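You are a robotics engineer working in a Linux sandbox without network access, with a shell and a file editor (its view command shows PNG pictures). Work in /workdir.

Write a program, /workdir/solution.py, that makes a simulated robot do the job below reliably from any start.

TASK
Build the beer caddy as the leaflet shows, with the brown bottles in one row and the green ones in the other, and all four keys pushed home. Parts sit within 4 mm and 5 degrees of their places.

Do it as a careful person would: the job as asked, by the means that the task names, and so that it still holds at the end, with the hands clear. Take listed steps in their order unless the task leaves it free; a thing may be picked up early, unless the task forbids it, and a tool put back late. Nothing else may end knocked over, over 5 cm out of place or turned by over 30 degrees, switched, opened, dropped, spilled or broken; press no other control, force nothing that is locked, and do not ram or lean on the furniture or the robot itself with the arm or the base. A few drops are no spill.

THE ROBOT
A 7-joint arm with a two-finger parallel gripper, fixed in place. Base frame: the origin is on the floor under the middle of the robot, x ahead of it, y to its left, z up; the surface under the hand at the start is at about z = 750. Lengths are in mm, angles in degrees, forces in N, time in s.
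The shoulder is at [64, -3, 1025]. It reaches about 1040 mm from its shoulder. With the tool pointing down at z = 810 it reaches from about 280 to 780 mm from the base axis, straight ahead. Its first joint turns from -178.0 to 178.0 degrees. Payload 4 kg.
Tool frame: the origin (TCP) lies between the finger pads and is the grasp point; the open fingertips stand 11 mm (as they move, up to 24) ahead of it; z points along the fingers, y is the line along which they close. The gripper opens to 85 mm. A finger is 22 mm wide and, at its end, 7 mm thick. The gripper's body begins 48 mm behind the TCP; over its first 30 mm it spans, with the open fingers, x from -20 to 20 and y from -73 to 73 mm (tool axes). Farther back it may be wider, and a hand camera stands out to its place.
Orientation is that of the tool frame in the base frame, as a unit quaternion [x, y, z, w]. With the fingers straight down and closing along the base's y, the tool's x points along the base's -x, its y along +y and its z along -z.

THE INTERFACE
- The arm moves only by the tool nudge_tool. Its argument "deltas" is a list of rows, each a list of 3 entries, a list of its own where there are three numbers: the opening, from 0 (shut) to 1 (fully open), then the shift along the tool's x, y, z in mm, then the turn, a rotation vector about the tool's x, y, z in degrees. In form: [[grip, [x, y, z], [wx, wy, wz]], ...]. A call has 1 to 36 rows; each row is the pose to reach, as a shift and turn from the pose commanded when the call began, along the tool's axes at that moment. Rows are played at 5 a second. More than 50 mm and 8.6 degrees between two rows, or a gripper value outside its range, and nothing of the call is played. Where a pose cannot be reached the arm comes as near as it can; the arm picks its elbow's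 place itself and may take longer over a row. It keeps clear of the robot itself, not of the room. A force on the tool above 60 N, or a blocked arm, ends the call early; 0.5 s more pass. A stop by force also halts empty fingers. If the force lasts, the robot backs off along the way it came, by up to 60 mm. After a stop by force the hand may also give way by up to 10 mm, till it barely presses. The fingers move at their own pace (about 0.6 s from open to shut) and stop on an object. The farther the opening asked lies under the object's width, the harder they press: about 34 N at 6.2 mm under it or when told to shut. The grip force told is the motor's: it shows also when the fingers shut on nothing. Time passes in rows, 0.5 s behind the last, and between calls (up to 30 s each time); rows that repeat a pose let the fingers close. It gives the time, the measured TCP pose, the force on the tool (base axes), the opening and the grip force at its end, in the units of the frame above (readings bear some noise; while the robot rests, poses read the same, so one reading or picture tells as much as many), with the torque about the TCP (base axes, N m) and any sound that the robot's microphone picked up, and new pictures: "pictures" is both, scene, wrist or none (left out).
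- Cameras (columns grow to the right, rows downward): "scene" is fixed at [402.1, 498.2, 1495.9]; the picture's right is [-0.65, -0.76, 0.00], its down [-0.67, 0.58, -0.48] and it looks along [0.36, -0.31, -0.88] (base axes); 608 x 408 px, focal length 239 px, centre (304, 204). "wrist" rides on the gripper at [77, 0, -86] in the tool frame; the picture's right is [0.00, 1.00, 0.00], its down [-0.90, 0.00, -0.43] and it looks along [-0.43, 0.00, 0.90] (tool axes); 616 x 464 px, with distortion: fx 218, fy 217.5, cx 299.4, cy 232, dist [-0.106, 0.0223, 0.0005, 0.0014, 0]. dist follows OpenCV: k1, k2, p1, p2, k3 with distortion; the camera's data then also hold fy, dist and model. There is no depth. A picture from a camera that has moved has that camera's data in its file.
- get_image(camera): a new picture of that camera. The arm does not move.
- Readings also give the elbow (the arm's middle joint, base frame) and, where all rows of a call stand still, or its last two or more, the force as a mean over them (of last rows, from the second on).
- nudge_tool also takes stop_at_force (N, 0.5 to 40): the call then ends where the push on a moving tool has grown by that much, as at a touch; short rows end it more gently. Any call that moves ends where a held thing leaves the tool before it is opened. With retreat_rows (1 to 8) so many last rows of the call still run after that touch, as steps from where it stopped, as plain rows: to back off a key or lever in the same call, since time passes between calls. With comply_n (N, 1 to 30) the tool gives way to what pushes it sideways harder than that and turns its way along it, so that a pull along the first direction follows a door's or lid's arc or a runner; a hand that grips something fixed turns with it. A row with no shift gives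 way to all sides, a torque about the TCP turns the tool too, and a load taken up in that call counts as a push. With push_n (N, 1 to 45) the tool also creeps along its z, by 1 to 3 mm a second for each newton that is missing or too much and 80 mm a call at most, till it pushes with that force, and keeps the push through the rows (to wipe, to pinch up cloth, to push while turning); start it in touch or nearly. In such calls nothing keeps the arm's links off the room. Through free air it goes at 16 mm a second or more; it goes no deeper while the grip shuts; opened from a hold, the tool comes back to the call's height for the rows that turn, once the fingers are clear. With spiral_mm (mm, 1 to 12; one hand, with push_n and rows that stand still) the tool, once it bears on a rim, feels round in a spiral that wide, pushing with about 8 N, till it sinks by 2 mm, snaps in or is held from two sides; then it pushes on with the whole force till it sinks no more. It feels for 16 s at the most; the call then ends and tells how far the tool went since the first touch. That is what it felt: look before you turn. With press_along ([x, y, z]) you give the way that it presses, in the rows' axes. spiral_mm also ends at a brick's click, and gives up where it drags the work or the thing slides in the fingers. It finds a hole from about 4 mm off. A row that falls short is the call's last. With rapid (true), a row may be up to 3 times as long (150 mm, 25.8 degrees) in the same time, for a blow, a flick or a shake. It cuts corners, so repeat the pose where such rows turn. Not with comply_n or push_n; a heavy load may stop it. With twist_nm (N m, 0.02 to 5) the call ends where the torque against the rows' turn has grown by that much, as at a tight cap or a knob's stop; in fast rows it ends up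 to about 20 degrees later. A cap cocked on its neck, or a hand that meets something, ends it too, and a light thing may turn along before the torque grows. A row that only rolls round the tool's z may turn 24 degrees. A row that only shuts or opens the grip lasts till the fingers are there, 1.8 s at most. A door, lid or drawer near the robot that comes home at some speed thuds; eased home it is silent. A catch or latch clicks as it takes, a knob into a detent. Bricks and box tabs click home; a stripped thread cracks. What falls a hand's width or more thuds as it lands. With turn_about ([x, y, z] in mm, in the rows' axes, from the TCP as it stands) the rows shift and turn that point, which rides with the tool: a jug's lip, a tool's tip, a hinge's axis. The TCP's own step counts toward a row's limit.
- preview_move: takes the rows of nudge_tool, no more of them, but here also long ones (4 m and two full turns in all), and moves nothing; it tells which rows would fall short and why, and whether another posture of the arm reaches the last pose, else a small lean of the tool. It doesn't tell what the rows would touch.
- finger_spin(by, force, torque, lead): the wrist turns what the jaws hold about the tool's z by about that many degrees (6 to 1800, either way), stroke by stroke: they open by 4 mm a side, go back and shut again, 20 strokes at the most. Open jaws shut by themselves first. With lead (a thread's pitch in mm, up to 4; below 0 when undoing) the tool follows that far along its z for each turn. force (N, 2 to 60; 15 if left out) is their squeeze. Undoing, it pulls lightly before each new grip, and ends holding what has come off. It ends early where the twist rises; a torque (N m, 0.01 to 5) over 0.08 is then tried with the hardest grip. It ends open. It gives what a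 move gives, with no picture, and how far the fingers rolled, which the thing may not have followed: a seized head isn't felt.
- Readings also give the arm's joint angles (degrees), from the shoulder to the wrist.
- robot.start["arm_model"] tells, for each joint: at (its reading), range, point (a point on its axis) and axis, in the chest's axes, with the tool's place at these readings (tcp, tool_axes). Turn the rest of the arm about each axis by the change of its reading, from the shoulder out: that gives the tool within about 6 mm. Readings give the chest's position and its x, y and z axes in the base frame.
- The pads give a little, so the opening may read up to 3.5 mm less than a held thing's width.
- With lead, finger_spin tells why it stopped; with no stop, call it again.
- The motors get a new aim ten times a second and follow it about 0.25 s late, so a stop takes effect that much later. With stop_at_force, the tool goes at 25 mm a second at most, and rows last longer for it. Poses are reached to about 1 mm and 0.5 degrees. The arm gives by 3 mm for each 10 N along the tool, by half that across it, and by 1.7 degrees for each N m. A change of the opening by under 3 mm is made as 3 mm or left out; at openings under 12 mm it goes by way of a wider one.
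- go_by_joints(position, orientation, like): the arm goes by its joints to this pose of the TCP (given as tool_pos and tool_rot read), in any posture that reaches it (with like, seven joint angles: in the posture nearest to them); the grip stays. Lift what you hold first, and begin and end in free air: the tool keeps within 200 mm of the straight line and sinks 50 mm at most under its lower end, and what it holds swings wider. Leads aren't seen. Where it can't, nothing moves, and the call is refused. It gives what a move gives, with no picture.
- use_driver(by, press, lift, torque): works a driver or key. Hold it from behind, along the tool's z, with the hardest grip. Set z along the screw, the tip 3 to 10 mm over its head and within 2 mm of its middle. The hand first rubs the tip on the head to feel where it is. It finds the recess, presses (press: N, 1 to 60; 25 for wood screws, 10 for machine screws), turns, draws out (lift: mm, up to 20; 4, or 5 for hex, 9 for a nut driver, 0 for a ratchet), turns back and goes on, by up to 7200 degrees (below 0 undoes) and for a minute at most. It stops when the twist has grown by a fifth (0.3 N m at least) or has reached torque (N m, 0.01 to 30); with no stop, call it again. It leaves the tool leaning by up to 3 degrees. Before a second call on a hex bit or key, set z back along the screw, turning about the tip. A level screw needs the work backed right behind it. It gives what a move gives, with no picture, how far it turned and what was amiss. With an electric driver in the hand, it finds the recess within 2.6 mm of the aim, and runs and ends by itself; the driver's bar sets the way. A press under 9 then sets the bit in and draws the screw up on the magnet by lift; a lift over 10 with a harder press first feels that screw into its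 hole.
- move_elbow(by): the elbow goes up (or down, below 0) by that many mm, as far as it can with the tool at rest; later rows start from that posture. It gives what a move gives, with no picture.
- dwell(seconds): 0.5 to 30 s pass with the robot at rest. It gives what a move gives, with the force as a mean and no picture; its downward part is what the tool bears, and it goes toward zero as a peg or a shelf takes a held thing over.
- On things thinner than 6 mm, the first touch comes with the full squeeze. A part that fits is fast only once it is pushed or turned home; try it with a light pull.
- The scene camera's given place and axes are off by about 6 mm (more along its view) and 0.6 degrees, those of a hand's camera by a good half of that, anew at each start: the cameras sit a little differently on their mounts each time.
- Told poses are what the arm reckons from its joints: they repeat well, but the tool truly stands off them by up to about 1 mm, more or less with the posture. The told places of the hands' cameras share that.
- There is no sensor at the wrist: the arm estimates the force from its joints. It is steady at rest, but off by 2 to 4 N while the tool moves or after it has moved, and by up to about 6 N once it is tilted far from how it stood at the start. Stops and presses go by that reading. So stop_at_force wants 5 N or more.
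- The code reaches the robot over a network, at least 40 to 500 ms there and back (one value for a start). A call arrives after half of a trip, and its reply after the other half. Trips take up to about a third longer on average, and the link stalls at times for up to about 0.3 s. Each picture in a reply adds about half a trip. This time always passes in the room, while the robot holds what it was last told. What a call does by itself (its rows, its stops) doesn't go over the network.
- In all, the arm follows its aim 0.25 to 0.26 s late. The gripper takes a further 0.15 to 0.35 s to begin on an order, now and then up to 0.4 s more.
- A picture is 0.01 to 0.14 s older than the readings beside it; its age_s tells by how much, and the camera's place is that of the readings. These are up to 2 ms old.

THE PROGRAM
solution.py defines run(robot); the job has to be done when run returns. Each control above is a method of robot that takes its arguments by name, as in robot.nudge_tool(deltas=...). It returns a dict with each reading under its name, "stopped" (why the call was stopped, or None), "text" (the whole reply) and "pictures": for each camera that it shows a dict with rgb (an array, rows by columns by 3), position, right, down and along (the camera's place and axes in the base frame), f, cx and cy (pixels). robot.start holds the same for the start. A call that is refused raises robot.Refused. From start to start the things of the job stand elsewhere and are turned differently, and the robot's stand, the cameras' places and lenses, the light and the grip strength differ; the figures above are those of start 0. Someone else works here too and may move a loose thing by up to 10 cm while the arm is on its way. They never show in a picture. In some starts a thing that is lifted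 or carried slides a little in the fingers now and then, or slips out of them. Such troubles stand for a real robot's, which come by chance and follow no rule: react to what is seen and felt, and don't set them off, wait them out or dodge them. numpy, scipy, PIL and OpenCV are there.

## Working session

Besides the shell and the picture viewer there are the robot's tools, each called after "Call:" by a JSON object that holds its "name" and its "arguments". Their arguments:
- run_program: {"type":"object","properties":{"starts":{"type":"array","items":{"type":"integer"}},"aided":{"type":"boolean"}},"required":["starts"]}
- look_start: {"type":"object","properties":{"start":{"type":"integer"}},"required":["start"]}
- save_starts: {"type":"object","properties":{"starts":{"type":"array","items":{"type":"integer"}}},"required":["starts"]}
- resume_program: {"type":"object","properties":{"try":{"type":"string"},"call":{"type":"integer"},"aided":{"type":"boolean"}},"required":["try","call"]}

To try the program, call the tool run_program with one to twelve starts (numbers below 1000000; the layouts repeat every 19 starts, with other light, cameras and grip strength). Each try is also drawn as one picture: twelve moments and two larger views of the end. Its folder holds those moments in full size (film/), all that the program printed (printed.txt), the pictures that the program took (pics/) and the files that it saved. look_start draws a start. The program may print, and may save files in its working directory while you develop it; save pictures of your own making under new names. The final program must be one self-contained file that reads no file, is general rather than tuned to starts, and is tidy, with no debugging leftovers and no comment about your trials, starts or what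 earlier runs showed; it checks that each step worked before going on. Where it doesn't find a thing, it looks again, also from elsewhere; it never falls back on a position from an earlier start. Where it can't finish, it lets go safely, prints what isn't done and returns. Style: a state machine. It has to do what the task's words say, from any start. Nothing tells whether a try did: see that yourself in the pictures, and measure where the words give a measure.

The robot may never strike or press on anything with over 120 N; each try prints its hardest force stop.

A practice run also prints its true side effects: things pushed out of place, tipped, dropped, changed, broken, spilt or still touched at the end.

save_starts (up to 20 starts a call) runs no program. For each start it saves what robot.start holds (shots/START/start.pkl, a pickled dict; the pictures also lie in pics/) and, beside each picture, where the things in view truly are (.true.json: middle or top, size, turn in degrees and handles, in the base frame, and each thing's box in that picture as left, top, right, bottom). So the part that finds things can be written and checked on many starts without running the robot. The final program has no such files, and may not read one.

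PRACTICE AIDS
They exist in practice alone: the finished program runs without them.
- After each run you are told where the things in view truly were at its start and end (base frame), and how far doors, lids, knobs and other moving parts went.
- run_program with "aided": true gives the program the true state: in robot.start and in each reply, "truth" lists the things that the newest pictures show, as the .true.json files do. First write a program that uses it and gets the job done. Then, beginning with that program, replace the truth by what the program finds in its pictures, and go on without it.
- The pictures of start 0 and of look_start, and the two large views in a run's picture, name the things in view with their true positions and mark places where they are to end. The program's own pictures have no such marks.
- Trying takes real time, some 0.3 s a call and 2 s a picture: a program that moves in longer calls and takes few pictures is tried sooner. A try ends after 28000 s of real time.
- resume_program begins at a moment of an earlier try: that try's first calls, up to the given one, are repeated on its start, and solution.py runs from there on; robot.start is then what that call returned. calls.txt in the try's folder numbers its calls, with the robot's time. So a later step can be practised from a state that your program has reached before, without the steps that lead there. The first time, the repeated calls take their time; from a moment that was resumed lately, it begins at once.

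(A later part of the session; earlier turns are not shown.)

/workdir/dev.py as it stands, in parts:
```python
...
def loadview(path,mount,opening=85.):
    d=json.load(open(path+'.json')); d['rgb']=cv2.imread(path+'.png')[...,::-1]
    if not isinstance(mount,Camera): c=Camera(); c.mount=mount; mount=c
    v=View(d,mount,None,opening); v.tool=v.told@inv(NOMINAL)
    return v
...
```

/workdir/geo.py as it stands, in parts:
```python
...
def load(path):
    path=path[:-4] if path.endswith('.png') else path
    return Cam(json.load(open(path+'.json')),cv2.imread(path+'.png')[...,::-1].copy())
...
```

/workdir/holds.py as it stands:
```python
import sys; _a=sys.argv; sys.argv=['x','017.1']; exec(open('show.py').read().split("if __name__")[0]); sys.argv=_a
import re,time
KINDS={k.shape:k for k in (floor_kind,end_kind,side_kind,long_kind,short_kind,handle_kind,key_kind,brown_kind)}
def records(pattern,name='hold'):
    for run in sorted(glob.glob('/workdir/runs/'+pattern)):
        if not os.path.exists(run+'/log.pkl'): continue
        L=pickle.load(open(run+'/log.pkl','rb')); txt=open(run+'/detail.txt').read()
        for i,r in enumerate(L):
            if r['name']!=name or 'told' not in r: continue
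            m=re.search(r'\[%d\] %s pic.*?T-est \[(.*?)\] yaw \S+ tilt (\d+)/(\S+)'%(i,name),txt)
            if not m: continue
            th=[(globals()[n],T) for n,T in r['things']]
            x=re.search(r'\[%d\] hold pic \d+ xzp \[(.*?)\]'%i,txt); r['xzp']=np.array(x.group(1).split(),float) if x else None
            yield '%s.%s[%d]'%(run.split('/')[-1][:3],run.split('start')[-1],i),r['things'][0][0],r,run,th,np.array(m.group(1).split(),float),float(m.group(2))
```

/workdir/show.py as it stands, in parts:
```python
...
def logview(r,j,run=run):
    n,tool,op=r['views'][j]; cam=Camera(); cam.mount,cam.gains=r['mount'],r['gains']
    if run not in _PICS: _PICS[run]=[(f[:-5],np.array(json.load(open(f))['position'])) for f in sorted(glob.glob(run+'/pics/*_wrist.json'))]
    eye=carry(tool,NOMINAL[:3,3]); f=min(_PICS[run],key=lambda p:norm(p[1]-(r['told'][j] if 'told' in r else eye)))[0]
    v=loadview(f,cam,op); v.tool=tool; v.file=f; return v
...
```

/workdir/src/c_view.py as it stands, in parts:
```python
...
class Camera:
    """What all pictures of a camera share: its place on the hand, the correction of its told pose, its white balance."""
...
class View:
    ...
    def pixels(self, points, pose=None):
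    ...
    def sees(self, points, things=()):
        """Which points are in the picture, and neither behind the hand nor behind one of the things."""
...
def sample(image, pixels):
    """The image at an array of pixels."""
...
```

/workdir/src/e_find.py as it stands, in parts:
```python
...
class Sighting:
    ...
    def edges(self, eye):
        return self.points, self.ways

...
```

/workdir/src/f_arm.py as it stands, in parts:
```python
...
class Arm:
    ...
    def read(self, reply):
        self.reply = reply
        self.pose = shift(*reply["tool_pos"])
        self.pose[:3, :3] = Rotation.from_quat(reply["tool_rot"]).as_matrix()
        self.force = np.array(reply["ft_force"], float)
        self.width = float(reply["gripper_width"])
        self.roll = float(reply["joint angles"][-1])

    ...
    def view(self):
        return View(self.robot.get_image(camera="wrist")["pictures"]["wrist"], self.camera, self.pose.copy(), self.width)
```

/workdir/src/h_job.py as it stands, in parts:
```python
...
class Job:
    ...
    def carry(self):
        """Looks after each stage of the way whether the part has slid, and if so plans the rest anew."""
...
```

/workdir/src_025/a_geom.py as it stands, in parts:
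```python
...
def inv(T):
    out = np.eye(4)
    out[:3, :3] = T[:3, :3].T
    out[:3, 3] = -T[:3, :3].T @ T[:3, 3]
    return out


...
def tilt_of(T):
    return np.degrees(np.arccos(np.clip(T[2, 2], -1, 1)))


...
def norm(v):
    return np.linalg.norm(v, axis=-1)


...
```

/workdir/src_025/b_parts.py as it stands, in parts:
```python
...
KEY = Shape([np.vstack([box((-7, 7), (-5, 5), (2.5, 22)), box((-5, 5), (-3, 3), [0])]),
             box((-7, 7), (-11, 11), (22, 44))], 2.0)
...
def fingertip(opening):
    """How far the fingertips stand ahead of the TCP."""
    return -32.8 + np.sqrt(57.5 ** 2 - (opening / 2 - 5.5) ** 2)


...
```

View /workdir/v/a.png

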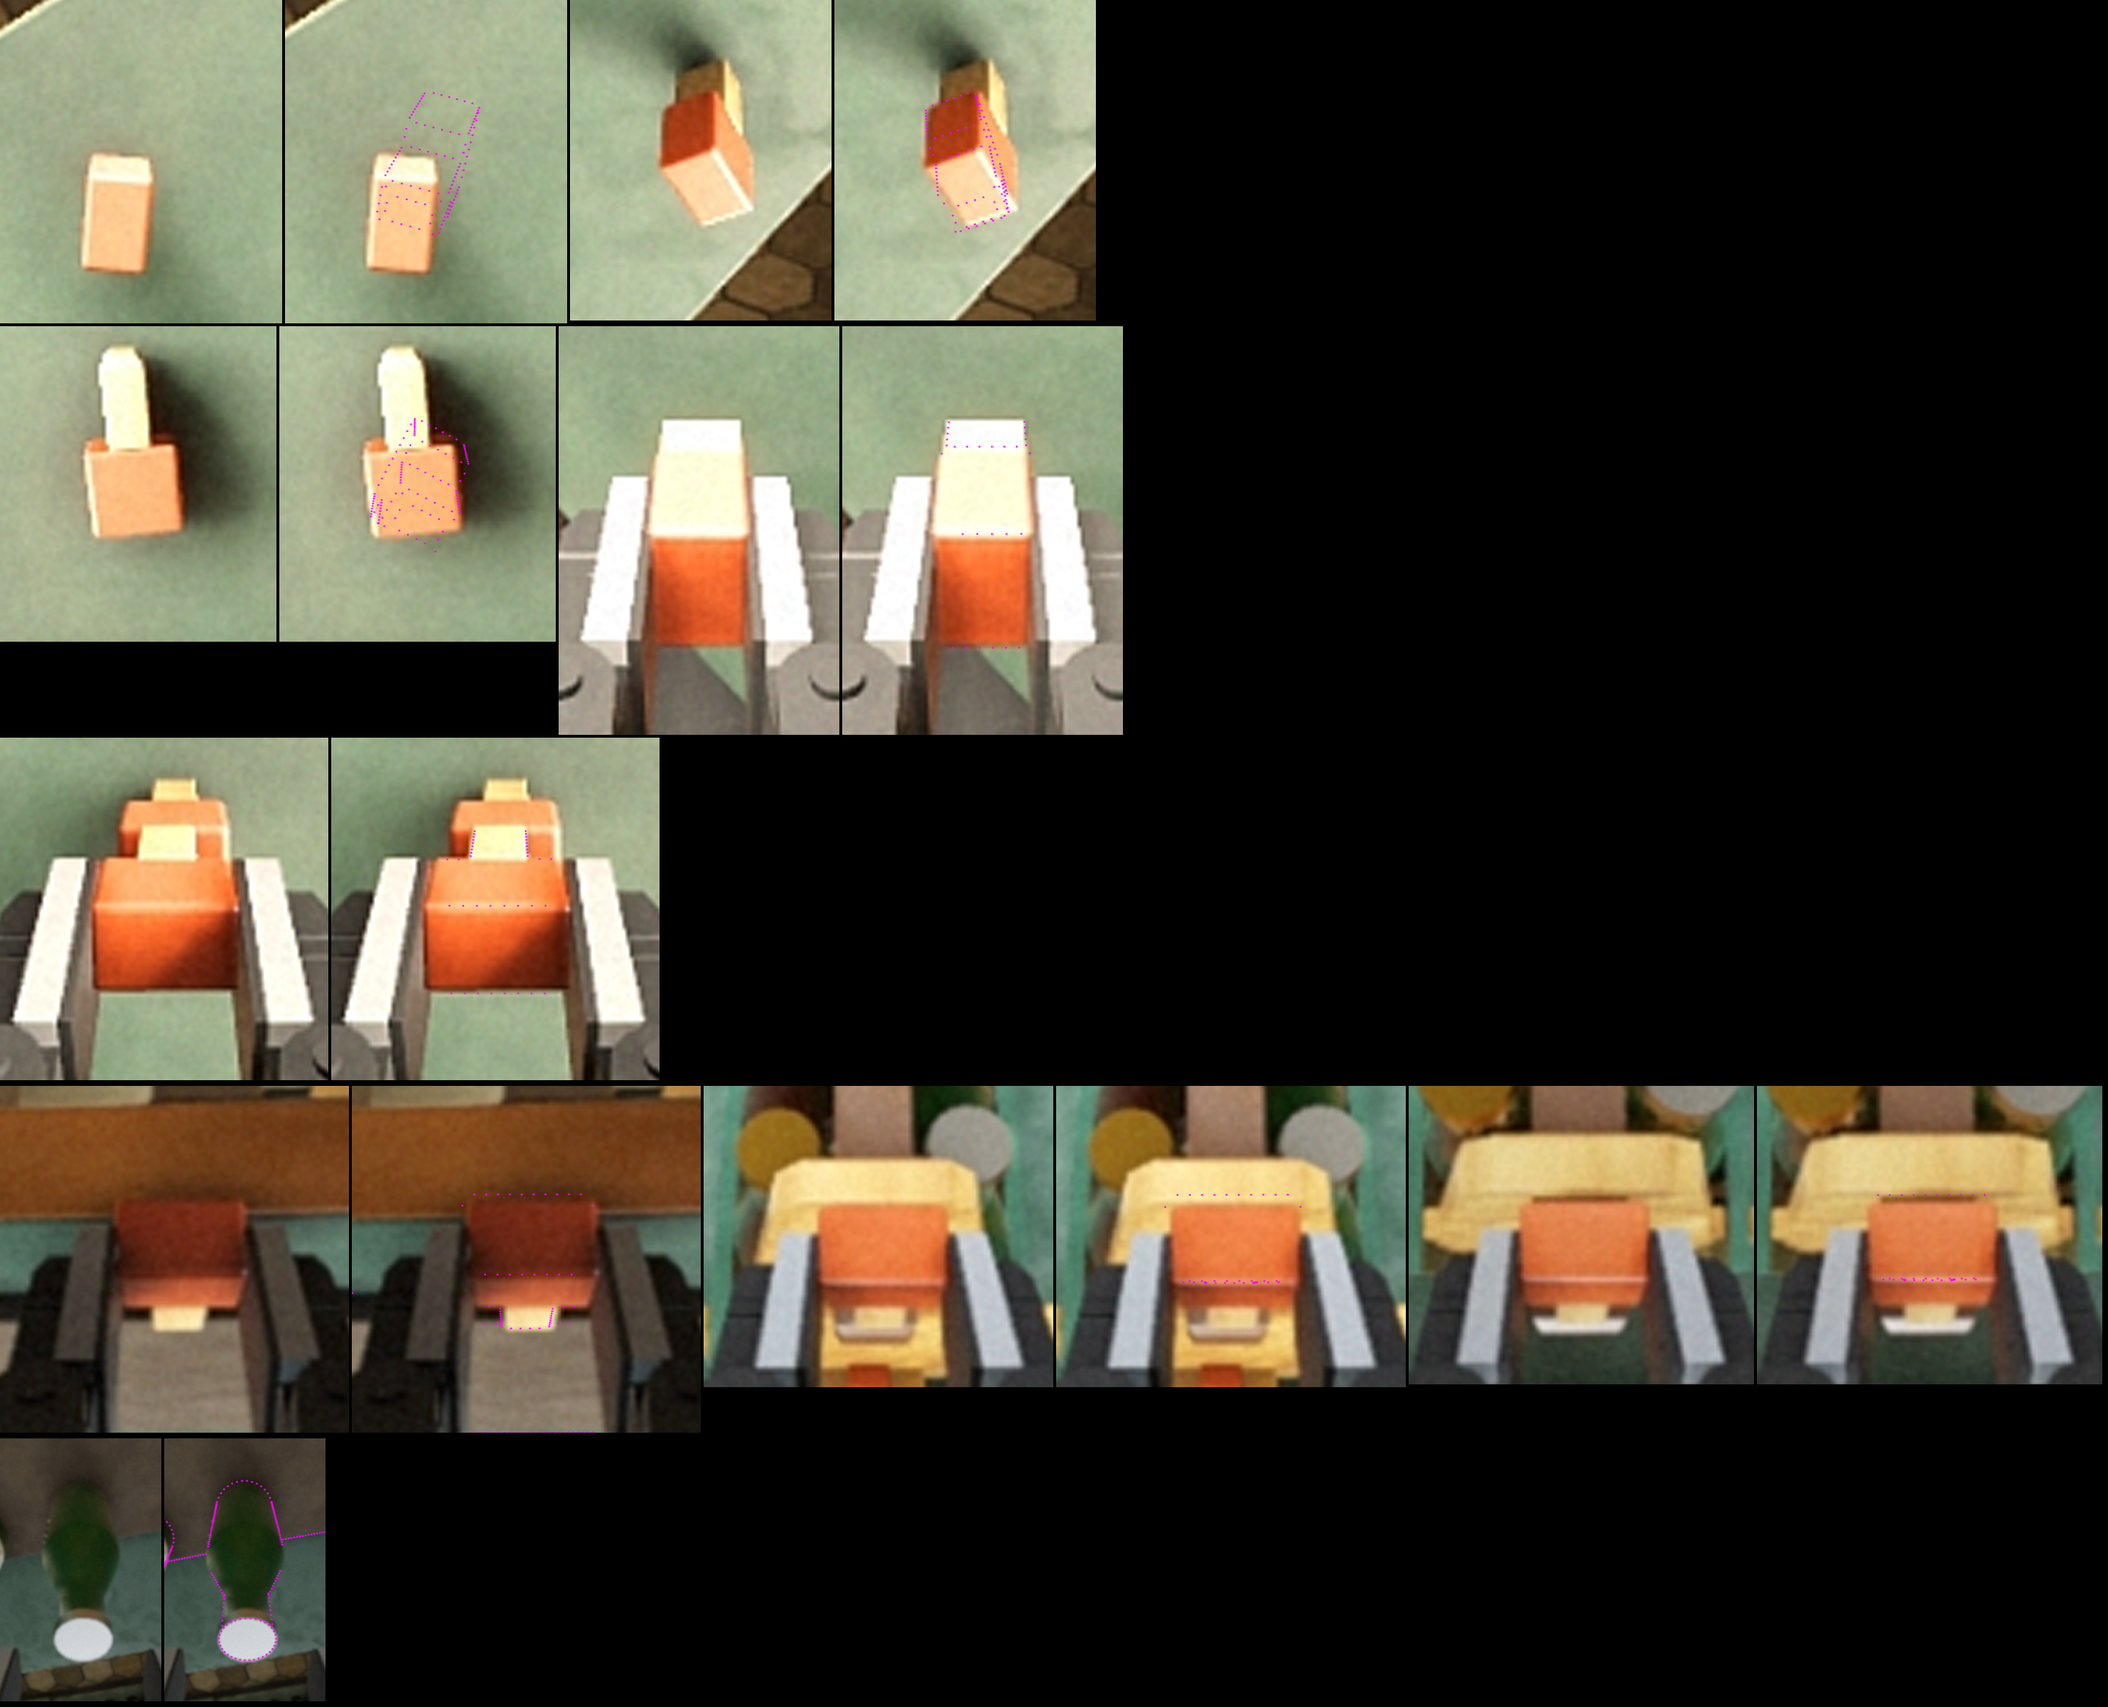

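```bash
cd /workdir && ls runs/026_start22 runs/026_start22/pics | head -24; ls runs/026_start22/pics | wc -l; python3 -c "
import json
t=json.load(open('shots/35/pics/000_wrist.true.json')) if __import__('os').path.exists('shots/35/pics/000_wrist.true.json') else None
print(json.dumps(t)[:900])"; ls runs | tr '\n' ' '; df -h /workdir | tail -1; nproc
```

```text
runs/026_start22:
calls.txt
detail.txt
film
film.png
log.pkl
pics
printed.txt
solution.py
st

runs/026_start22/pics:
000_scene.json
000_scene.png
000_wrist.json
000_wrist.png
001_wrist.json
001_wrist.png
005_wrist.json
005_wrist.png
007_wrist.json
007_wrist.png
010_wrist.json
010_wrist.png
570
{"time_s": 0.0, "things": [{"name": "caddy floor", "centre": [606.0, -30.0, 763.0], "size": [272.0, 124.0, 26.0], "yaw": 24.0, "tilt": 0, "foot_top_z": [750.0, 776.0], "box": [367, 173, 445, 292]}, {"name": "caddy end", "centre": [611.0, -452.0, 892.0], "size": [12.0, 172.0, 268.0], "yaw": -85.0, "tilt": 0, "foot_top_z": [758.0, 1026.0], "box": [95, 201, 202, 345]}, {"name": "caddy side", "centre": [604.0, -365.0, 798.0], "size": [244.0, 9.0, 80.0], "yaw": 5.0, "tilt": 0, "foot_top_z": [758.0, 838.0], "box": [218, 177, 259, 311]}, {"name": "short divider", "centre": [513.0, -240.0, 788.0], "size": [6.0, 124.0, 60.0], "yaw": -85.0, "tilt": 0, "foot_top_z": [758.0, 818.0], "box": [305, 160, 314, 239]}, {"name": "caddy end", "centre": [607.0, -409.0, 892.0], "size": [12.0, 172.0, 268.0], "yaw": -85.0, "tilt": 0, "foot_top_z": [758.0, 1026.0], "box": [137, 199, 238, 337]}, {"name": "caddy si
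002_start0 003_start0 004_start0 005_start0 006_start0 007_start1 007_start2 007_start3 007_start4 007_start5 007_start6 007_start7 007_start8 007_start9 008_start0 008_start10 008_start11 008_start12 008_start13 008_start14 008_start15 008_start16 008_start17 008_start18 009_start5 010_start5 011_start5 012_start5 013_start5 014_start5 015_start5 016_start0 016_start1 016_start2 016_start3 017_start0 017_start1 017_start2 017_start3 018_start1 018_start2 018_start4 018_start6 019_start19 019_start20 019_start21 019_start22 019_start23 019_start24 019_start25 019_start26 019_start27 019_start28 019_start29 019_start30 021_start25 022_start25 023_start25 024_start21 025_start19 025_start21 025_start22 025_start24 025_start25 025_start26 025_start27 025_start30 025_start31 025_start32 025_start33 025_start34 026_start19 026_start20 026_start21 026_start22 026_start23 026_start26 026_start28 026_start29 026_start30 026_start31 026_start33 026_start35 /dev/vda        252G  5.9G   76G   8% /
2
```

```bash
cd /workdir && cat > hs.py <<'E'
# hold sequences: picks with their later views and the true in-hand centre
exec(open('/workdir/holds.py').read())
def sequences(pattern):
    for run in sorted(glob.glob('/workdir/runs/'+pattern)):
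        if not os.path.exists(run+'/log.pkl'): continue
        L=pickle.load(open(run+'/log.pkl','rb')); txt=open(run+'/detail.txt').read(); seq=None
        def truth(i,name):
            m=re.search(r'\[%d\] %s pic[^\n|]*?T-est \[(.*?)\] yaw \S+ tilt (\d+)/(\S+)'%(i,name),txt)
            if not m: return None
            n,P=L[i]['things'][0]; return carry(P,globals()[n].centre)+P[:3,:3]@np.array(m.group(1).split(),float),float(m.group(2))
        for i,r in enumerate(L):
            if 'told' not in r: break
            if r['name']=='sight':
                if seq: yield seq
                n,P=r['things'][0]; tool=r['views'][0][1]
                t0=truth(i-1,'refit') if L[i-1]['name']=='refit' else None
                seq=dict(tag='%s.%s[%d]'%(run.split('/')[-1][:3],run.split('start')[-1],i),run=run,name=n,rec=r,held=inv(tool)@P,t0=t0,later=[])
            elif r['name'] in('slide','hold') and seq and r['things'][0][0]==seq['name']:
                if seq['later'] and seq['later'][-1]['rec']['views'][0][0]==r['views'][0][0]:
                    seq['later'][-1]['hold']=r; continue
                t=truth(i,r['name'])
                seq['later'].append(dict(i=i,rec=r,truth=t))
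                if 'width' in r: seq['width']=r['width']
        if seq: yield seq
E
cat > t35.py <<'E'
exec(open('hs.py').read())
np.set_printoptions(precision=1,suppress=True)
import collections
N=collections.Counter(); S=collections.Counter(); starts=collections.defaultdict(lambda:[0,0])
for q in [s for p in ('018_*','019_*','025_*','026_*') for s in sequences(p)]:
    shape=globals()[q['name']]; c0=carry(q['held'],shape.centre); rows=[]; last=np.zeros(3); lastt=0
    ok=[l for l in q['later'] if l['truth']]
    if not ok: continue
    N[q['name']]+=1; starts[q['tag'].split('[')[0]][0]+=1
    for l in ok:
        tool=l['rec']['views'][0][1]; d=carry(inv(tool),l['truth'][0])-c0; dt=l['truth'][1]-tilt_of(tool@q['held'])
        if norm(d-last)>3.2 or abs(dt-lastt)>2.5 and len(rows)==0:
            rows.append('   [%d] d %s dtilt %.1f (nom %.0f) down %s'%(l['i'],d,dt,tilt_of(tool@q['held']),-tool[2,:3])); last,lastt=d,dt
    if rows:
        S[q['name']]+=1; starts[q['tag'].split('[')[0]][1]+=1
        pads=np.array([0,0,fingertip(q.get('width',20))-11])
        print(q['tag'],q['name'],'com-pads',(c0-pads)[[0,2]],'down0',-q['rec']['views'][0][1][2,[0,2]],rows[0], '(+%d)'%(len(rows)-1))
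print(N,S); print(dict(starts))
E
python3 t35.py
```

```text
018.1[101] BOTTLE com-pads [-0.7 77.3] down0 [-0.  1.]    [102] d [1.7 0.8 4. ] dtilt 0.6 (nom 0) down [-0.  0.  1.] (+0)
018.1[209] HANDLE com-pads [-116.5   44.3] down0 [0.3 0.9]    [210] d [3.5 0.1 6.7] dtilt 3.9 (nom 0) down [ 0.3 -0.   0.9] (+0)
018.1[225] HANDLE com-pads [-124.2    2.4] down0 [-0.  1.]    [231] d [-0.2 -0.5 11.3] dtilt 2.7 (nom 1) down [ 0. -0.  1.] (+1)
018.1[266] KEY com-pads [-6.2 13.5] down0 [0. 1.]    [274] d [ 0.6 -0.1  3.4] dtilt -0.4 (nom 0) down [0. 0. 1.] (+0)
018.1[312] KEY com-pads [-6.5 13.2] down0 [-0.  1.]    [321] d [1.6 0.5 2.8] dtilt -0.3 (nom 0) down [-0. -0.  1.] (+0)
018.1[328] KEY com-pads [-6.5 13.2] down0 [-0.  1.]    [330] d [1.4 0.4 2.9] dtilt -0.4 (nom 0) down [ 0. -0.  1.] (+0)
018.2[6] FLOOR com-pads [-116.9    8. ] down0 [-0.  1.]    [9] d [ 1.3 -0.4 10.7] dtilt 2.5 (nom 2) down [ 0. -0.  1.] (+0)
018.2[14] END com-pads [-12.3 113. ] down0 [-0.2  1. ]    [15] d [-6.9  0.9  6.1] dtilt 3.9 (nom 0) down [-0.2 -0.   1. ] (+0)
018.2[101] BOTTLE com-pads [-0.5 77.5] down0 [-0.  1.]    [102] d [3.2 0.1 0.2] dtilt 1.8 (nom 0) down [ 0. -0.  1.] (+0)
018.2[108] BOTTLE com-pads [-0.2 78.1] down0 [-0.  1.]    [112] d [1.  0.1 3.1] dtilt -0.2 (nom 0) down [-0. -0.  1.] (+0)
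018.2[128] BOTTLE com-pads [47.1 62. ] down0 [-0.8  0.6]    [129] d [-16.7  -0.2  12.5] dtilt 16.6 (nom 0) down [ 0.6 -0.   0.8] (+0)
018.2[164] HANDLE com-pads [-123.2    1.8] down0 [-0.  1.]    [166] d [1.4 0.8 5.9] dtilt 3.1 (nom 1) down [-0. -0.  1.] (+0)
018.2[176] HANDLE com-pads [-123.9    1.2] down0 [-0.  1.]    [177] d [0.5 0.2 7.5] dtilt 3.8 (nom 0) down [-0.  0.  1.] (+0)
018.2[187] HANDLE com-pads [-124.1    2.8] down0 [0. 1.]    [188] d [-0.   0.6  6.3] dtilt 2.9 (nom 0) down [0. 0. 1.] (+0)
018.2[198] HANDLE com-pads [-124.2    2.1] down0 [-0.  1.]    [200] d [0.9 1.  9.5] dtilt 4.4 (nom 2) down [-0. -0.  1.] (+0)
018.4[11] END com-pads [-12.6 113. ] down0 [-0.2  1. ]    [16] d [-3.1 -1.3 -0.4] dtilt -1.6 (nom 2) down [-0.2 -0.   1. ] (+0)
018.4[87] SHORT com-pads [-19.2  19.4] down0 [0. 1.]    [88] d [ 1.2 -0.2  2.8] dtilt 3.6 (nom 0) down [-0.  0.  1.] (+0)
018.4[101] BOTTLE com-pads [ 0.5 78.3] down0 [0. 1.]    [102] d [-3.2 -0.2  3.5] dtilt 2.8 (nom 0) down [-0. -0.  1.] (+0)
018.4[117] BOTTLE com-pads [-0.  77.2] down0 [0. 1.]    [119] d [-0.9 -0.1  6.7] dtilt 0.6 (nom 0) down [-0. -0.  1.] (+0)
018.4[153] HANDLE com-pads [-123.9    2.2] down0 [-0.  1.]    [154] d [ 0.5 -0.1  7.6] dtilt 3.9 (nom 0) down [ 0. -0.  1.] (+0)
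018.4[165] HANDLE com-pads [-123.8    2.5] down0 [-0.  1.]    [166] d [ 0.2 -0.5  5.5] dtilt 3.0 (nom 0) down [-0.  0.  1.] (+0)
018.4[177] HANDLE com-pads [-124.1    2.8] down0 [0. 1.]    [179] d [-0.2 -0.8  5.1] dtilt 2.5 (nom 0) down [-0. -0.  1.] (+0)
019.20[61] SIDE com-pads [61.6 23.1] down0 [0. 1.]    [62] d [-0.3  0.1  4.7] dtilt 2.8 (nom 0) down [-0.  0.  1.] (+0)
019.20[106] BOTTLE com-pads [-0.4 76.8] down0 [-0.  1.]    [108] d [-11.3   0.3   0. ] dtilt -7.5 (nom 8) down [-0.1 -0.   1. ] (+0)
019.20[195] KEY com-pads [-6.6 13.8] down0 [0. 1.]    [196] d [-1.   0.6  3.5] dtilt 0.7 (nom 0) down [-0. -0.  1.] (+0)
019.22[7] KEY com-pads [10.9 13.5] down0 [0. 1.]    [10] d [ 3.2 -4.8 14.7] dtilt -5.1 (nom 91) down [-0. -0.  1.] (+0)
019.22[18] FLOOR com-pads [-116.7    8.3] down0 [-0.  1.]    [19] d [-0.3  0.3  5.5] dtilt 2.9 (nom 0) down [-0.  0.  1.] (+0)
019.22[33] END com-pads [-24.4 104.8] down0 [-0.2  1. ]    [34] d [ 1.6 -0.2  2.9] dtilt 0.9 (nom 0) down [-0.2  0.   1. ] (+0)
019.22[78] SHORT com-pads [-18.8  18.8] down0 [-0.  1.]    [79] d [ 1.5 -0.4  3.9] dtilt 3.9 (nom 0) down [ 0. -0.  1.] (+0)
019.23[10] END com-pads [-12.9 112.7] down0 [-0.2  1. ]    [11] d [-3.9 -0.   0.2] dtilt 2.9 (nom 0) down [-0.2  0.   1. ] (+0)
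019.23[44] KEY com-pads [-1.9 20. ] down0 [0.4 0.9]    [61] d [ 2.2  0.2 -0.8] dtilt 2.7 (nom 0) down [ 0.4 -0.   0.9] (+0)
019.23[126] BOTTLE com-pads [ 0.3 77.7] down0 [0. 1.]    [127] d [-3.2  0.8 -0.3] dtilt 1.8 (nom 0) down [0. 0. 1.] (+0)
019.23[156] BOTTLE com-pads [ 0.4 77.7] down0 [0. 1.]    [157] d [21.7 -0.4 -3.1] dtilt 17.7 (nom 0) down [ 0. -0.  1.] (+0)
019.24[10] END com-pads [-13.5 113.1] down0 [-0.2  1. ]    [11] d [-3.  -1.4 -1.1] dtilt 1.8 (nom 0) down [-0.2 -0.   1. ] (+0)
019.24[59] LONG com-pads [15.  19.9] down0 [0. 1.]    [60] d [-0.1  0.7  4. ] dtilt 2.8 (nom 0) down [0. 0. 1.] (+0)
019.25[41] KEY com-pads [-2.1 20.1] down0 [0.4 0.9]    [42] d [-0.4  0.4  2. ] dtilt 2.8 (nom 0) down [ 0.4 -0.   0.9] (+0)
019.29[100] SHORT com-pads [-18.9  19.1] down0 [-0.  1.]    [101] d [1.  0.3 2.8] dtilt 2.7 (nom 0) down [-0.  0.  1.] (+0)
019.29[109] BOTTLE com-pads [ 0.2 77.6] down0 [0. 1.]    [110] d [ 0.7 -0.   4.3] dtilt -0.4 (nom 0) down [ 0. -0.  1.] (+0)
019.29[118] BOTTLE com-pads [ 0.1 77.4] down0 [-0.  1.]    [119] d [ 0.5  0.1 16. ] dtilt -0.1 (nom 0) down [-0.  0.  1.] (+0)
025.19[23] END com-pads [  0.  106.4] down0 [0. 1.]    [24] d [-8.8 -0.2  4.6] dtilt 4.7 (nom 0) down [-0. -0.  1.] (+0)
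025.19[37] KEY com-pads [ 0.5 15.2] down0 [-0.  1.]    [38] d [-0.1 -0.   4.3] dtilt 0.7 (nom 0) down [0. 0. 1.] (+0)
025.19[67] SIDE com-pads [62.  23.1] down0 [-0.  1.]    [68] d [3.  0.2 2.4] dtilt 2.7 (nom 0) down [0. 0. 1.] (+0)
025.19[116] BOTTLE com-pads [32.9 70.5] down0 [0.4 0.9]    [117] d [-5.6 -0.3  3.3] dtilt 4.6 (nom 0) down [ 0.4 -0.   0.9] (+0)
025.21[11] END com-pads [-12.2 113. ] down0 [-0.2  1. ]    [12] d [-7.8 -0.7  2.3] dtilt 3.9 (nom 0) down [-0.2 -0.   1. ] (+0)
025.21[62] KEY com-pads [-1.9 20.3] down0 [0.4 0.9]    [64] d [ 0.8 -0.1  3.2] dtilt 0.2 (nom 2) down [ 0.4 -0.   0.9] (+0)
025.21[99] SHORT com-pads [-19.1  18.4] down0 [0. 1.]    [100] d [3.  0.2 5.3] dtilt 6.9 (nom 0) down [ 0. -0.  1.] (+0)
025.21[131] BOTTLE com-pads [47.  62.2] down0 [-0.8  0.6]    [132] d [-24.    0.6  15.1] dtilt 23.8 (nom 0) down [ 0.6 -0.   0.8] (+1)
025.21[146] BOTTLE com-pads [32.6 70.9] down0 [-0.9  0.4]    [147] d [-23.5  -0.9   8.7] dtilt 19.7 (nom 0) down [ 0.4 -0.   0.9] (+0)
025.21[213] KEY com-pads [-0.  20.4] down0 [-0.8  0.5]    [214] d [-0.2 -0.2  3.4] dtilt 0.9 (nom 0) down [ 0.5 -0.   0.8] (+0)
025.22[34] END com-pads [-24.6 104.7] down0 [-0.2  1. ]    [35] d [ 3.5  0.2 10. ] dtilt 2.9 (nom 0) down [-0.2  0.   1. ] (+0)
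025.22[57] KEY com-pads [-18.1  13.3] down0 [0. 1.]    [58] d [ 10.3   0.3 -11. ] dtilt 89.9 (nom 90) down [ 0. -0.  1.] (+0)
025.24[11] END com-pads [-12.6 113.4] down0 [-0.2  1. ]    [12] d [-3.2 -0.8  0.2] dtilt 1.7 (nom 0) down [-0.2  0.   1. ] (+0)
025.25[6] FLOOR com-pads [-117.    8.] down0 [-0.  1.]    [7] d [-0.3  0.2  3.3] dtilt 1.8 (nom 0) down [-0. -0.  1.] (+0)
025.25[50] KEY com-pads [-2.3 20. ] down0 [0.4 0.9]    [51] d [-1.1 -0.2  3.1] dtilt -0.3 (nom 0) down [ 0.4 -0.   0.9] (+0)
025.25[105] BOTTLE com-pads [16.5 75.3] down0 [0.2 1. ]    [112] d [-3.1  0.7  1.2] dtilt 2.9 (nom 1) down [ 0.2 -0.   1. ] (+0)
025.26[6] BOTTLE com-pads [16.4 76. ] down0 [0.2 1. ]    [8] d [-2.9  1.4  1.8] dtilt 0.2 (nom 1) down [0.2 0.  1. ] (+0)
025.26[12] FLOOR com-pads [-116.8    8.2] down0 [0. 1.]    [13] d [-51.4  13.   41.9] dtilt 177.8 (nom 0) down [ 0. -0.  1.] (+3)
025.30[6] FLOOR com-pads [-116.7    7.3] down0 [-0.  1.]    [7] d [-27.3 -26.2  44.4] dtilt 179.8 (nom 0) down [ 0. -0.  1.] (+5)
025.33[22] END com-pads [-23.3 104.7] down0 [-0.2  1. ]    [23] d [-4.7  0.8  2. ] dtilt 1.8 (nom 0) down [-0.2  0.   1. ] (+0)
025.34[78] BOTTLE com-pads [16.1 76. ] down0 [0.2 1. ]    [79] d [-5.4  0.   1.5] dtilt 3.9 (nom 0) down [ 0.2 -0.   1. ] (+0)
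026.19[10] END com-pads [ -0.3 106.8] down0 [-0.  1.]    [11] d [0.1 0.  3.4] dtilt -0.5 (nom 5) down [-0.1 -0.   1. ] (+1)
026.19[68] SIDE com-pads [61.7 22.9] down0 [0. 1.]    [69] d [-1.6  1.1 20.5] dtilt 2.9 (nom 0) down [ 0. -0.  1.] (+3)
026.19[110] SIDE com-pads [62.4 22.5] down0 [-0.  1.]    [111] d [-1.1  0.3 10.6] dtilt 0.2 (nom 2) down [0. 0. 1.] (+2)
026.19[138] SIDE com-pads [61.8 23.3] down0 [-0.  1.]    [139] d [-1.8 -0.5 10.9] dtilt 0.7 (nom 1) down [-0. -0.  1.] (+0)
026.19[160] SIDE com-pads [62.3 23.4] down0 [-0.  1.]    [161] d [-0.1 -0.1 13.4] dtilt 2.0 (nom 0) down [ 0. -0.  1.] (+1)
026.19[181] SIDE com-pads [63.3  9.7] down0 [0.2 1. ]    [182] d [2.4 0.2 9.4] dtilt 0.8 (nom 0) down [0.2 0.  1. ] (+0)
026.19[189] LONG com-pads [14.4 20.5] down0 [0. 1.]    [190] d [ 0.4 -0.6  4.4] dtilt 2.6 (nom 0) down [-0.  0.  1.] (+0)
026.19[215] BOTTLE com-pads [16.5 75.2] down0 [0.2 1. ]    [216] d [3.3 0.4 2.6] dtilt 0.8 (nom 0) down [ 0.2 -0.   1. ] (+0)
026.20[87] SHORT com-pads [-19.6  18.6] down0 [-0.  1.]    [88] d [ 2.1  0.5 17.6] dtilt 1.1 (nom 1) down [-0. -0.  1.] (+2)
026.21[111] BOTTLE com-pads [16.8  3.7] down0 [-0.2  1. ]    [112] d [-1.5  0.5 -2.9] dtilt -1.9 (nom 90) down [-0.3 -0.   1. ] (+0)
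026.22[44] KEY com-pads [-2.  19.6] down0 [0.4 0.9]    [46] d [ 0.5 -0.3  3.3] dtilt -0.7 (nom 1) down [0.4 0.  0.9] (+0)
026.22[52] KEY com-pads [-1.8 19.5] down0 [0.4 0.9]    [53] d [-0.7 -0.3  3.6] dtilt 0.8 (nom 0) down [0.4 0.  0.9] (+0)
026.22[66] SIDE com-pads [61.4 22.8] down0 [-0.  1.]    [67] d [-1.   0.2  3.6] dtilt 3.0 (nom 0) down [-0. -0.  1.] (+0)
026.22[154] KEY com-pads [12.4 14.6] down0 [-0.3  0.9]    [155] d [ 0.9 -0.4  2.9] dtilt 3.0 (nom 0) down [ 0.9 -0.   0.3] (+0)
026.22[262] KEY com-pads [12.  14.3] down0 [-0.3  0.9]    [263] d [ 2.8 -0.1  3.6] dtilt 0.8 (nom 0) down [0.9 0.  0.3] (+0)
026.26[6] BOTTLE com-pads [16.  75.4] down0 [0.2 1. ]    [7] d [-2.7  0.7  1.7] dtilt -0.1 (nom 1) down [0.2 0.  1. ] (+0)
026.29[17] END com-pads [  0.2 106.6] down0 [0. 1.]    [19] d [-1.9  0.6  7.1] dtilt 0.7 (nom 0) down [-0. -0.  1.] (+0)
026.30[34] END com-pads [-47.1  97.3] down0 [-0.4  0.9]    [35] d [-0.7  0.4  4.3] dtilt 0.9 (nom 0) down [-0.4  0.   0.9] (+0)
026.30[90] SHORT com-pads [-19.2  19.4] down0 [0. 1.]    [92] d [1.3 0.  3.2] dtilt 3.9 (nom 0) down [0. 0. 1.] (+0)
026.30[180] KEY com-pads [-6.1 19.5] down0 [0.6 0.8]    [181] d [-0.8 -0.4  0.8] dtilt 2.9 (nom 0) down [-0.8 -0.   0.6] (+0)
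026.30[207] KEY com-pads [-6.8 20. ] down0 [0.6 0.8]    [208] d [-4.3 -0.2  2.6] dtilt 2.7 (nom 0) down [-0.8  0.   0.6] (+1)
026.31[6] FLOOR com-pads [-117.     7.8] down0 [-0.  1.]    [7] d [ 3.3 -0.   4.8] dtilt -0.3 (nom 0) down [-0. -0.  1.] (+0)
026.31[22] END com-pads [-47.1  97.2] down0 [-0.4  0.9]    [23] d [-8.6  1.  22.7] dtilt -0.3 (nom 0) down [-0.4  0.   0.9] (+1)
026.31[36] END com-pads [-47.5  97.1] down0 [-0.4  0.9]    [38] d [-0.   0.4  4.3] dtilt -0.2 (nom 0) down [-0.4  0.   0.9] (+0)
026.33[10] END com-pads [-12.8 113.3] down0 [-0.2  1. ]    [11] d [-6.5  0.   2.5] dtilt -3.3 (nom 5) down [-0.3 -0.   1. ] (+0)
026.33[55] SIDE com-pads [61.8 23.3] down0 [-0.  1.]    [60] d [-4.5 -0.3  9.7] dtilt 7.5 (nom 0) down [-0. -0.  1.] (+1)
Counter({'KEY': 177, 'BOTTLE': 98, 'END': 68, 'SIDE': 63, 'HANDLE': 59, 'SHORT': 58, 'FLOOR': 35, 'LONG': 29}) Counter({'BOTTLE': 20, 'KEY': 18, 'END': 16, 'HANDLE': 9, 'SIDE': 9, 'FLOOR': 6, 'SHORT': 6, 'LONG': 2})
{'018.1': [30, 6], '018.2': [27, 9], '018.4': [20, 7], '018.6': [21, 0], '019.20': [25, 3], '019.22': [14, 4], '019.23': [22, 4], '019.24': [11, 2], '019.25': [8, 1], '019.28': [18, 0], '019.29': [20, 3], '025.19': [16, 4], '025.21': [24, 6], '025.22': [6, 2], '025.24': [20, 1], '025.25': [18, 3], '025.26': [2, 2], '025.27': [20, 0], '025.30': [1, 1], '025.31': [2, 0], '025.32': [19, 0], '025.33': [14, 1], '025.34': [18, 1], '026.19': [19, 8], '026.20': [22, 1], '026.21': [22, 1], '026.22': [21, 5], '026.23': [19, 0], '026.26': [21, 1], '026.28': [18, 0], '026.29': [20, 1], '026.30': [20, 4], '026.31': [7, 3], '026.33': [7, 2], '026.35': [15, 0]}
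```

```bash
cd /workdir && cat > mkhs.py <<'E'
# builds hs.pkl: hold sequences with cropped raw data for fast tests
exec(open('hs.py').read())
out=[]
for q in [s for p in sys.argv[1:] for s in sequences(p)]:
    shape=globals()[q['name']]; c0=carry(q['held'],shape.centre)
    ok=[l for l in q['later'] if l['truth']]
    if not ok or 'width' not in q: continue
    def ref(r):
        v=logview(r,0,q['run']); return dict(file=v.file,tool=v.tool,opening=v.opening,mount=r['mount'],gains=r['gains'])
    later=[]
    for l in ok[:9]:
        tool=l['rec']['views'][0][1]
        later.append(dict(i=l['i'],view=ref(l['rec']),centre=carry(inv(tool),l['truth'][0]),tilt=l['truth'][1],others=l['hold']['things'][1:] if 'hold' in l else []))
    out.append(dict(tag=q['tag'],name=q['name'],held=q['held'],width=q['width'],view=ref(q['rec']),others=q['rec']['things'][1:],later=later))
pickle.dump(out,open('hs.pkl','wb')); print(len(out),sum(len(q['later']) for q in out))
E
python3 mkhs.py '018_*' '019_*' '025_*' '026_*'
cat > hl.py <<'E'
exec(open('/workdir/holds.py').read())
HS=pickle.load(open('/workdir/hs.pkl','rb'))
def hview(d):
    cam=Camera(); cam.mount,cam.gains=d['mount'],d['gains']; v=loadview(d['file'],cam,d['opening']); v.tool=d['tool']; return v
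def named(l): return [(globals()[n],T) for n,T in l]
def is_still(q,l):
    shape=globals()[q['name']]
    return norm(l['centre']-carry(q['held'],shape.centre))<1.6 and abs(l['tilt']-tilt_of(l['view']['tool']@q['held']))<1.2
E
cat > t36.py <<'E'
exec(open('hl.py').read())
# bias of edges toward the dark side: width edges of held keys/panels that have not slid
rows=[]
def prof(view,points,ways,reach=2.5):
    at=view.pixels(points); along=view.pixels(points+0.5*ways)-at; along/=norm(along)[:,None]; across=along[:,::-1]*(1,-1)
    steps=np.arange(-reach-2.0,reach+2.01,0.5); line=at[:,None]+steps[None,:,None]*across[:,None]
    return steps,sum(sample(view.rgb,line+k*along[:,None]) for k in(-1.,0.,1.))/3,across,at
def locate(steps,p,g):
    p=255*(p/255)**g
    s=norm(ndimage.gaussian_filter1d(p,1.3,axis=1,order=1,mode='nearest'))*2
    w=np.where(np.abs(steps)<=2.5,s*np.exp(-(steps/4)**2),0); b=np.clip(w.argmax(1),1,len(steps)-2); r=np.arange(len(b))
    a,t,c=s[r,b-1],s[r,b],s[r,b+1]
    return steps[b]+0.25*np.clip((c-a)/np.maximum(2*t-a-c,1e-6),-1,1),t
for q in HS:
    if q['name'] not in('KEY','SIDE','SHORT','LONG','HANDLE'): continue
    shape=globals()[q['name']]
    for d in [q['view']]+[l['view'] for l in q['later'][:3] if is_still(q,l)]:
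        v=hview(d); P=v.tool@q['held']; pts,ways=shape.edges(carry(inv(P),v.eye)); W=ways@q['held'][:3,:3].T; L=carry(q['held'],pts)
        ok=v.sees(carry(P,pts),[(shape,P)])&(np.abs(W[:,1])<.1)
        # pair mirror points
        idx=np.flatnonzero(ok&(L[:,1]>1)); pairs=[]
        for i in idx:
            dd=norm(L-L[i]*(1,-1,1)); j=dd.argmin()
            if dd[j]<.8 and ok[j]: pairs.append((i,j))
        if len(pairs)<4: continue
        I=np.array(pairs).T.ravel(); steps,p,across,at=prof(v,carry(P,pts[I]),ways[I]@P[:3,:3].T)
        n=len(pairs); out=np.sign(np.sum(across*(at-np.roll(at,n,0)),1))
        grey=p.mean(2); inner=np.where(out>0,grey[:,:4].mean(1),grey[:,-4:].mean(1)); outer=np.where(out>0,grey[:,-4:].mean(1),grey[:,:4].mean(1))
        res=[]
        for g in (1,1.6,2.2,3):
            o,c=locate(steps,p,g); o=o*out; res.append((o[:n]+o[n:])/2)
            if g==1: con=np.minimum(c[:n],c[n:])
        good=con>10
        if good.sum()>=4:
            rows.append((q['name'],q['tag'],np.median((inner[:n]+inner[n:])[good]/2),np.median((outer[:n]+outer[n:])[good]/2),*[np.median(r[good]) for r in res]))
pickle.dump(rows,open('/tmp/rows.pkl','wb'))
for name in('KEY','SIDE','SHORT','LONG','HANDLE'):
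    A=np.array([r[2:] for r in rows if r[0]==name]); lr=np.log(A[:,0]/A[:,1]); print(name,len(A),'std',A[:,2:].std(0))
    for lo,hi in((-9,-.8),(-.8,-.4),(-.4,0),(0,.4),(.4,.8),(.8,9)):
        m=(lr>lo)&(lr<=hi)
        if m.sum(): print('  in/out',lo,hi,m.sum(),A[m,2:].mean(0),A[m,2:].std(0))
E
python3 t36.py
```

```text
585 2020
KEY 432 std [0.27 0.23 0.22 0.25]
  in/out -9 -0.8 5 [0.04 0.19 0.33 0.46] [0.82 0.8  0.79 0.86]
  in/out -0.8 -0.4 26 [-0.27 -0.16 -0.07  0.02] [0.24 0.22 0.23 0.24]
  in/out -0.4 0 37 [-0.29 -0.21 -0.12 -0.02] [0.28 0.27 0.25 0.27]
  in/out 0 0.4 121 [ 0.01 -0.05 -0.1  -0.15] [0.27 0.26 0.26 0.26]
  in/out 0.4 0.8 121 [ 0.07 -0.02 -0.1  -0.19] [0.18 0.17 0.16 0.17]
  in/out 0.8 9 122 [ 0.16  0.01 -0.11 -0.24] [0.17 0.14 0.14 0.14]
SIDE 184 std [0.32 0.31 0.33 0.36]
  in/out -0.8 -0.4 1 [-0.35 -0.21 -0.04  0.19] [0. 0. 0. 0.]
  in/out -0.4 0 43 [-0.09 -0.07 -0.03  0.02] [0.17 0.18 0.21 0.23]
  in/out 0 0.4 87 [-0.01 -0.03 -0.05 -0.07] [0.31 0.33 0.35 0.37]
  in/out 0.4 0.8 46 [-0.03 -0.18 -0.27 -0.36] [0.38 0.3  0.3  0.3 ]
  in/out 0.8 9 7 [ 0.24 -0.01 -0.23 -0.54] [0.54 0.57 0.48 0.17]
SHORT 170 std [0.15 0.13 0.13 0.13]
  in/out 0 0.4 2 [ 0.09  0.04 -0.04 -0.08] [0.09 0.06 0.1  0.13]
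  in/out 0.4 0.8 35 [ 0.15  0.05 -0.04 -0.12] [0.19 0.18 0.17 0.17]
  in/out 0.8 9 133 [ 0.09 -0.06 -0.18 -0.3 ] [0.13 0.1  0.09 0.08]
LONG 88 std [0.12 0.1  0.1  0.12]
  in/out 0.4 0.8 18 [ 0.1   0.   -0.07 -0.16] [0.09 0.07 0.08 0.1 ]
  in/out 0.8 9 70 [ 0.13 -0.02 -0.14 -0.27] [0.12 0.1  0.1  0.11]
HANDLE 159 std [0.18 0.15 0.15 0.19]
  in/out -9 -0.8 10 [-0.27 -0.21 -0.15 -0.05] [0.23 0.11 0.05 0.04]
  in/out -0.8 -0.4 27 [-0.19 -0.12 -0.05  0.03] [0.09 0.07 0.08 0.08]
  in/out -0.4 0 29 [-0.17 -0.15 -0.1  -0.07] [0.13 0.13 0.14 0.21]
  in/out 0 0.4 47 [-0.1  -0.15 -0.18 -0.2 ] [0.13 0.13 0.14 0.18]
  in/out 0.4 0.8 42 [ 0.04 -0.04 -0.1  -0.18] [0.18 0.18 0.17 0.18]
  in/out 0.8 9 4 [ 0.11  0.01 -0.07 -0.18] [0.04 0.03 0.05 0.04]
```

```bash
cd /workdir
cat > t37.py <<'E'
exec(open('hl.py').read())
np.set_printoptions(precision=2,suppress=True)
src=open('t36.py').read(); exec(src[src.index('def prof'):src.index('for q in HS')].replace('p=255*(p/255)**g','p=(p/255)**2.2; p=255*p/(1-g*p)'))
for q in HS:
    if q['name']!='KEY': continue
    shape=KEY
    for d in [l['view'] for l in q['later'][:3] if is_still(q,l)]:
        v=hview(d); P=v.tool@q['held']; pts,ways=shape.edges(carry(inv(P),v.eye)); W=ways@q['held'][:3,:3].T; L=carry(q['held'],pts)
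        ok=v.sees(carry(P,pts),[(shape,P)])&(np.abs(W[:,1])<.1)&(pts[:,2]<21)
        idx=np.flatnonzero(ok&(L[:,1]>1)); pairs=[]
        for i in idx:
            dd=norm(L-L[i]*(1,-1,1)); j=dd.argmin()
            if dd[j]<.8 and ok[j]: pairs.append((i,j))
        if len(pairs)<4: continue
        I=np.array(pairs).T.ravel(); steps,p,across,at=prof(v,carry(P,pts[I]),ways[I]@P[:3,:3].T)
        n=len(pairs); out=np.sign(np.sum(across*(at-np.roll(at,n,0)),1))
        grey=p.mean(2); inner=np.where(out>0,grey[:,:4].mean(1),grey[:,-4:].mean(1)); outer=np.where(out>0,grey[:,-4:].mean(1),grey[:,:4].mean(1))
        if max(np.median(outer),np.median(inner))<205: continue
        res=[]
        for g in (0,.5,.8,.95):
            o,c=locate(steps,p,g); o=o*out; res.append(np.median((o[:n]+o[n:])/2))
        print(q['tag'],int(np.median(inner)),int(np.median(outer)),np.array(res))
E
python3 t37.py | awk 'NR<=45'
cat > t38.py <<'E'
exec(open('hl.py').read())
seen={}
for q in HS:
    k=q['tag'].split('[')[0].split('.')[1]
    v=hview(q['view']); g=ndimage.gaussian_filter1d(cv2.blur(v.rgb,(1,3)),0.65,axis=1,order=1); s=norm(g); lev=v.rgb.mean(2)
    seen.setdefault(k,[]).append([np.percentile(s,30),np.median(lev)]+[np.percentile(s[(lev>a)&(lev<b)],30) if ((lev>a)&(lev<b)).sum()>999 else np.nan for a,b in((10,45),(45,90),(90,160))])
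for k,a in seen.items(): print(k,np.nanmedian(a,0),np.nanmin(a,0)[:2],np.nanmax(a,0)[:2])
E
python3 t38.py
```

```text
018.1[55] 205 148 [-0.29 -0.33 -0.47 -0.66]
018.1[249] 229 55 [-0.21 -0.38 -0.58 -0.75]
018.1[249] 246 65 [-0.11 -0.32 -0.52 -0.72]
018.1[249] 236 66 [-0.16 -0.34 -0.54 -0.75]
018.1[266] 233 63 [-0.08 -0.26 -0.51 -0.73]
018.1[266] 246 58 [-0.08 -0.24 -0.46 -0.68]
018.1[282] 241 69 [-0.1  -0.35 -0.59 -0.88]
018.1[282] 242 57 [-0.1  -0.34 -0.63 -0.96]
018.1[282] 238 60 [-0.13 -0.36 -0.63 -0.85]
018.1[297] 242 57 [ 0.03 -0.18 -0.48 -0.77]
018.1[297] 234 50 [-0.05 -0.29 -0.58 -0.92]
018.1[297] 246 61 [ 0.11 -0.14 -0.45 -0.78]
018.1[312] 239 57 [-0.11 -0.29 -0.49 -0.67]
018.1[312] 246 61 [-0.05 -0.23 -0.46 -0.65]
018.1[344] 244 63 [-0.09 -0.3  -0.53 -0.74]
018.1[344] 236 60 [-0.17 -0.37 -0.55 -0.76]
018.2[224] 239 129 [ 0.16  0.04 -0.14 -0.27]
018.2[224] 230 123 [ 0.16  0.08 -0.1  -0.35]
018.2[239] 213 100 [-0.04 -0.19 -0.36 -0.47]
018.6[181] 244 141 [ 0.07 -0.05 -0.17 -0.29]
018.6[181] 244 135 [ 0.08 -0.04 -0.2  -0.4 ]
018.6[181] 223 71 [-0.01 -0.07 -0.16 -0.24]
019.28[41] 222 169 [-0.14 -0.24 -0.32 -0.56]
019.28[136] 239 121 [-0.08 -0.25 -0.46 -0.71]
019.28[136] 229 78 [-0.14 -0.29 -0.46 -0.63]
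019.29[38] 222 185 [-0.51 -0.54 -0.56 -0.63]
019.29[38] 219 126 [-0.32 -0.41 -0.54 -0.76]
019.29[166] 213 97 [-0.23 -0.43 -0.64 -0.98]
019.29[166] 224 105 [-0.13 -0.31 -0.58 -0.95]
019.29[186] 239 146 [-0.14 -0.31 -0.6  -0.99]
019.29[186] 230 190 [-0.35 -0.43 -0.52 -0.77]
025.24[157] 217 104 [-0.12 -0.29 -0.42 -0.5 ]
025.25[199] 216 123 [-0.07 -0.25 -0.51 -0.66]
025.25[199] 205 134 [-0.1  -0.29 -0.42 -0.44]
025.25[199] 207 93 [-0.02 -0.27 -0.44 -0.5 ]
025.34[132] 223 105 [-0.11 -0.26 -0.52 -0.78]
025.34[132] 219 63 [-0.15 -0.32 -0.55 -0.75]
026.19[46] 211 174 [-0.44 -0.53 -0.6  -0.67]
026.21[35] 218 86 [-0.15 -0.35 -0.56 -0.74]
026.21[35] 220 91 [-0.23 -0.42 -0.68 -1.14]
026.21[182] 218 96 [-0.13 -0.29 -0.44 -0.54]
026.28[35] 225 172 [-0.19 -0.22 -0.28 -0.37]
026.28[149] 246 134 [-0.1  -0.24 -0.43 -0.66]
026.28[149] 241 86 [-0.07 -0.2  -0.4  -0.7 ]
026.29[45] 220 113 [-0.22 -0.31 -0.44 -0.64]
1 [ 0.91 90.83  1.01  0.95  0.86] [ 0.83 56.  ] [  1.28 109.67]
2 [ 1.26 98.67  1.27  1.32  1.22] [ 1.15 62.33] [  1.77 122.  ]
4 [  0.67 107.17   0.6    0.72   0.75] [ 0.55 56.67] [  1.14 145.  ]
6 [ 0.73 87.    0.7   0.79  0.69] [ 0.6 51. ] [  1.18 115.  ]
20 [ 0.67 85.67  0.6   0.75  0.84] [ 0.56 55.33] [  1.05 117.33]
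22 [ 1.51 96.33  1.51  1.58  1.45] [ 1.3  49.33] [  1.96 121.  ]
23 [ 0.99 70.33  0.88  1.    1.07] [ 0.79 46.  ] [  1.31 103.67]
24 [ 1.35 85.67  1.28  1.34  1.32] [ 1.13 64.  ] [  1.69 107.  ]
25 [ 0.96 52.17  0.97  0.91  1.27] [ 0.8 36. ] [ 1.23 79.33]
28 [ 0.85 88.    0.78  0.86  0.85] [ 0.67 53.  ] [  1.12 110.  ]
29 [ 1.09 69.17  1.08  1.12  1.18] [ 0.91 42.  ] [  1.35 128.  ]
19 [ 0.92 85.    0.8   0.95  0.94] [ 0.68 56.  ] [  1.14 115.  ]
21 [ 1.34 83.    1.29  1.31  1.35] [ 1.11 60.  ] [  1.71 116.  ]
26 [ 1.09 78.67  1.01  1.07  1.05] [ 0.85 59.33] [  1.47 128.  ]
27 [ 1.09 84.67  0.96  1.2   1.08] [ 0.88 55.67] [  1.48 129.  ]
30 [ 1.45 93.67  1.35  1.44  1.51] [ 1.25 58.33] [  1.78 147.33]
31 [  1.47 121.33   1.54   1.7    1.54] [ 1.31 72.  ] [  1.98 149.67]
32 [ 0.95 89.67  0.84  0.92  0.97] [ 0.71 65.  ] [  1.21 127.67]
33 [ 1.3  85.33  1.17  1.28  1.36] [ 1.08 46.  ] [  1.63 113.  ]
34 [ 0.81 80.5   0.68  0.83  0.92] [ 0.63 60.33] [  1.02 107.67]
35 [ 0.76 64.67  0.69  0.76  0.8 ] [ 0.59 41.33] [  1.06 103.67]
```

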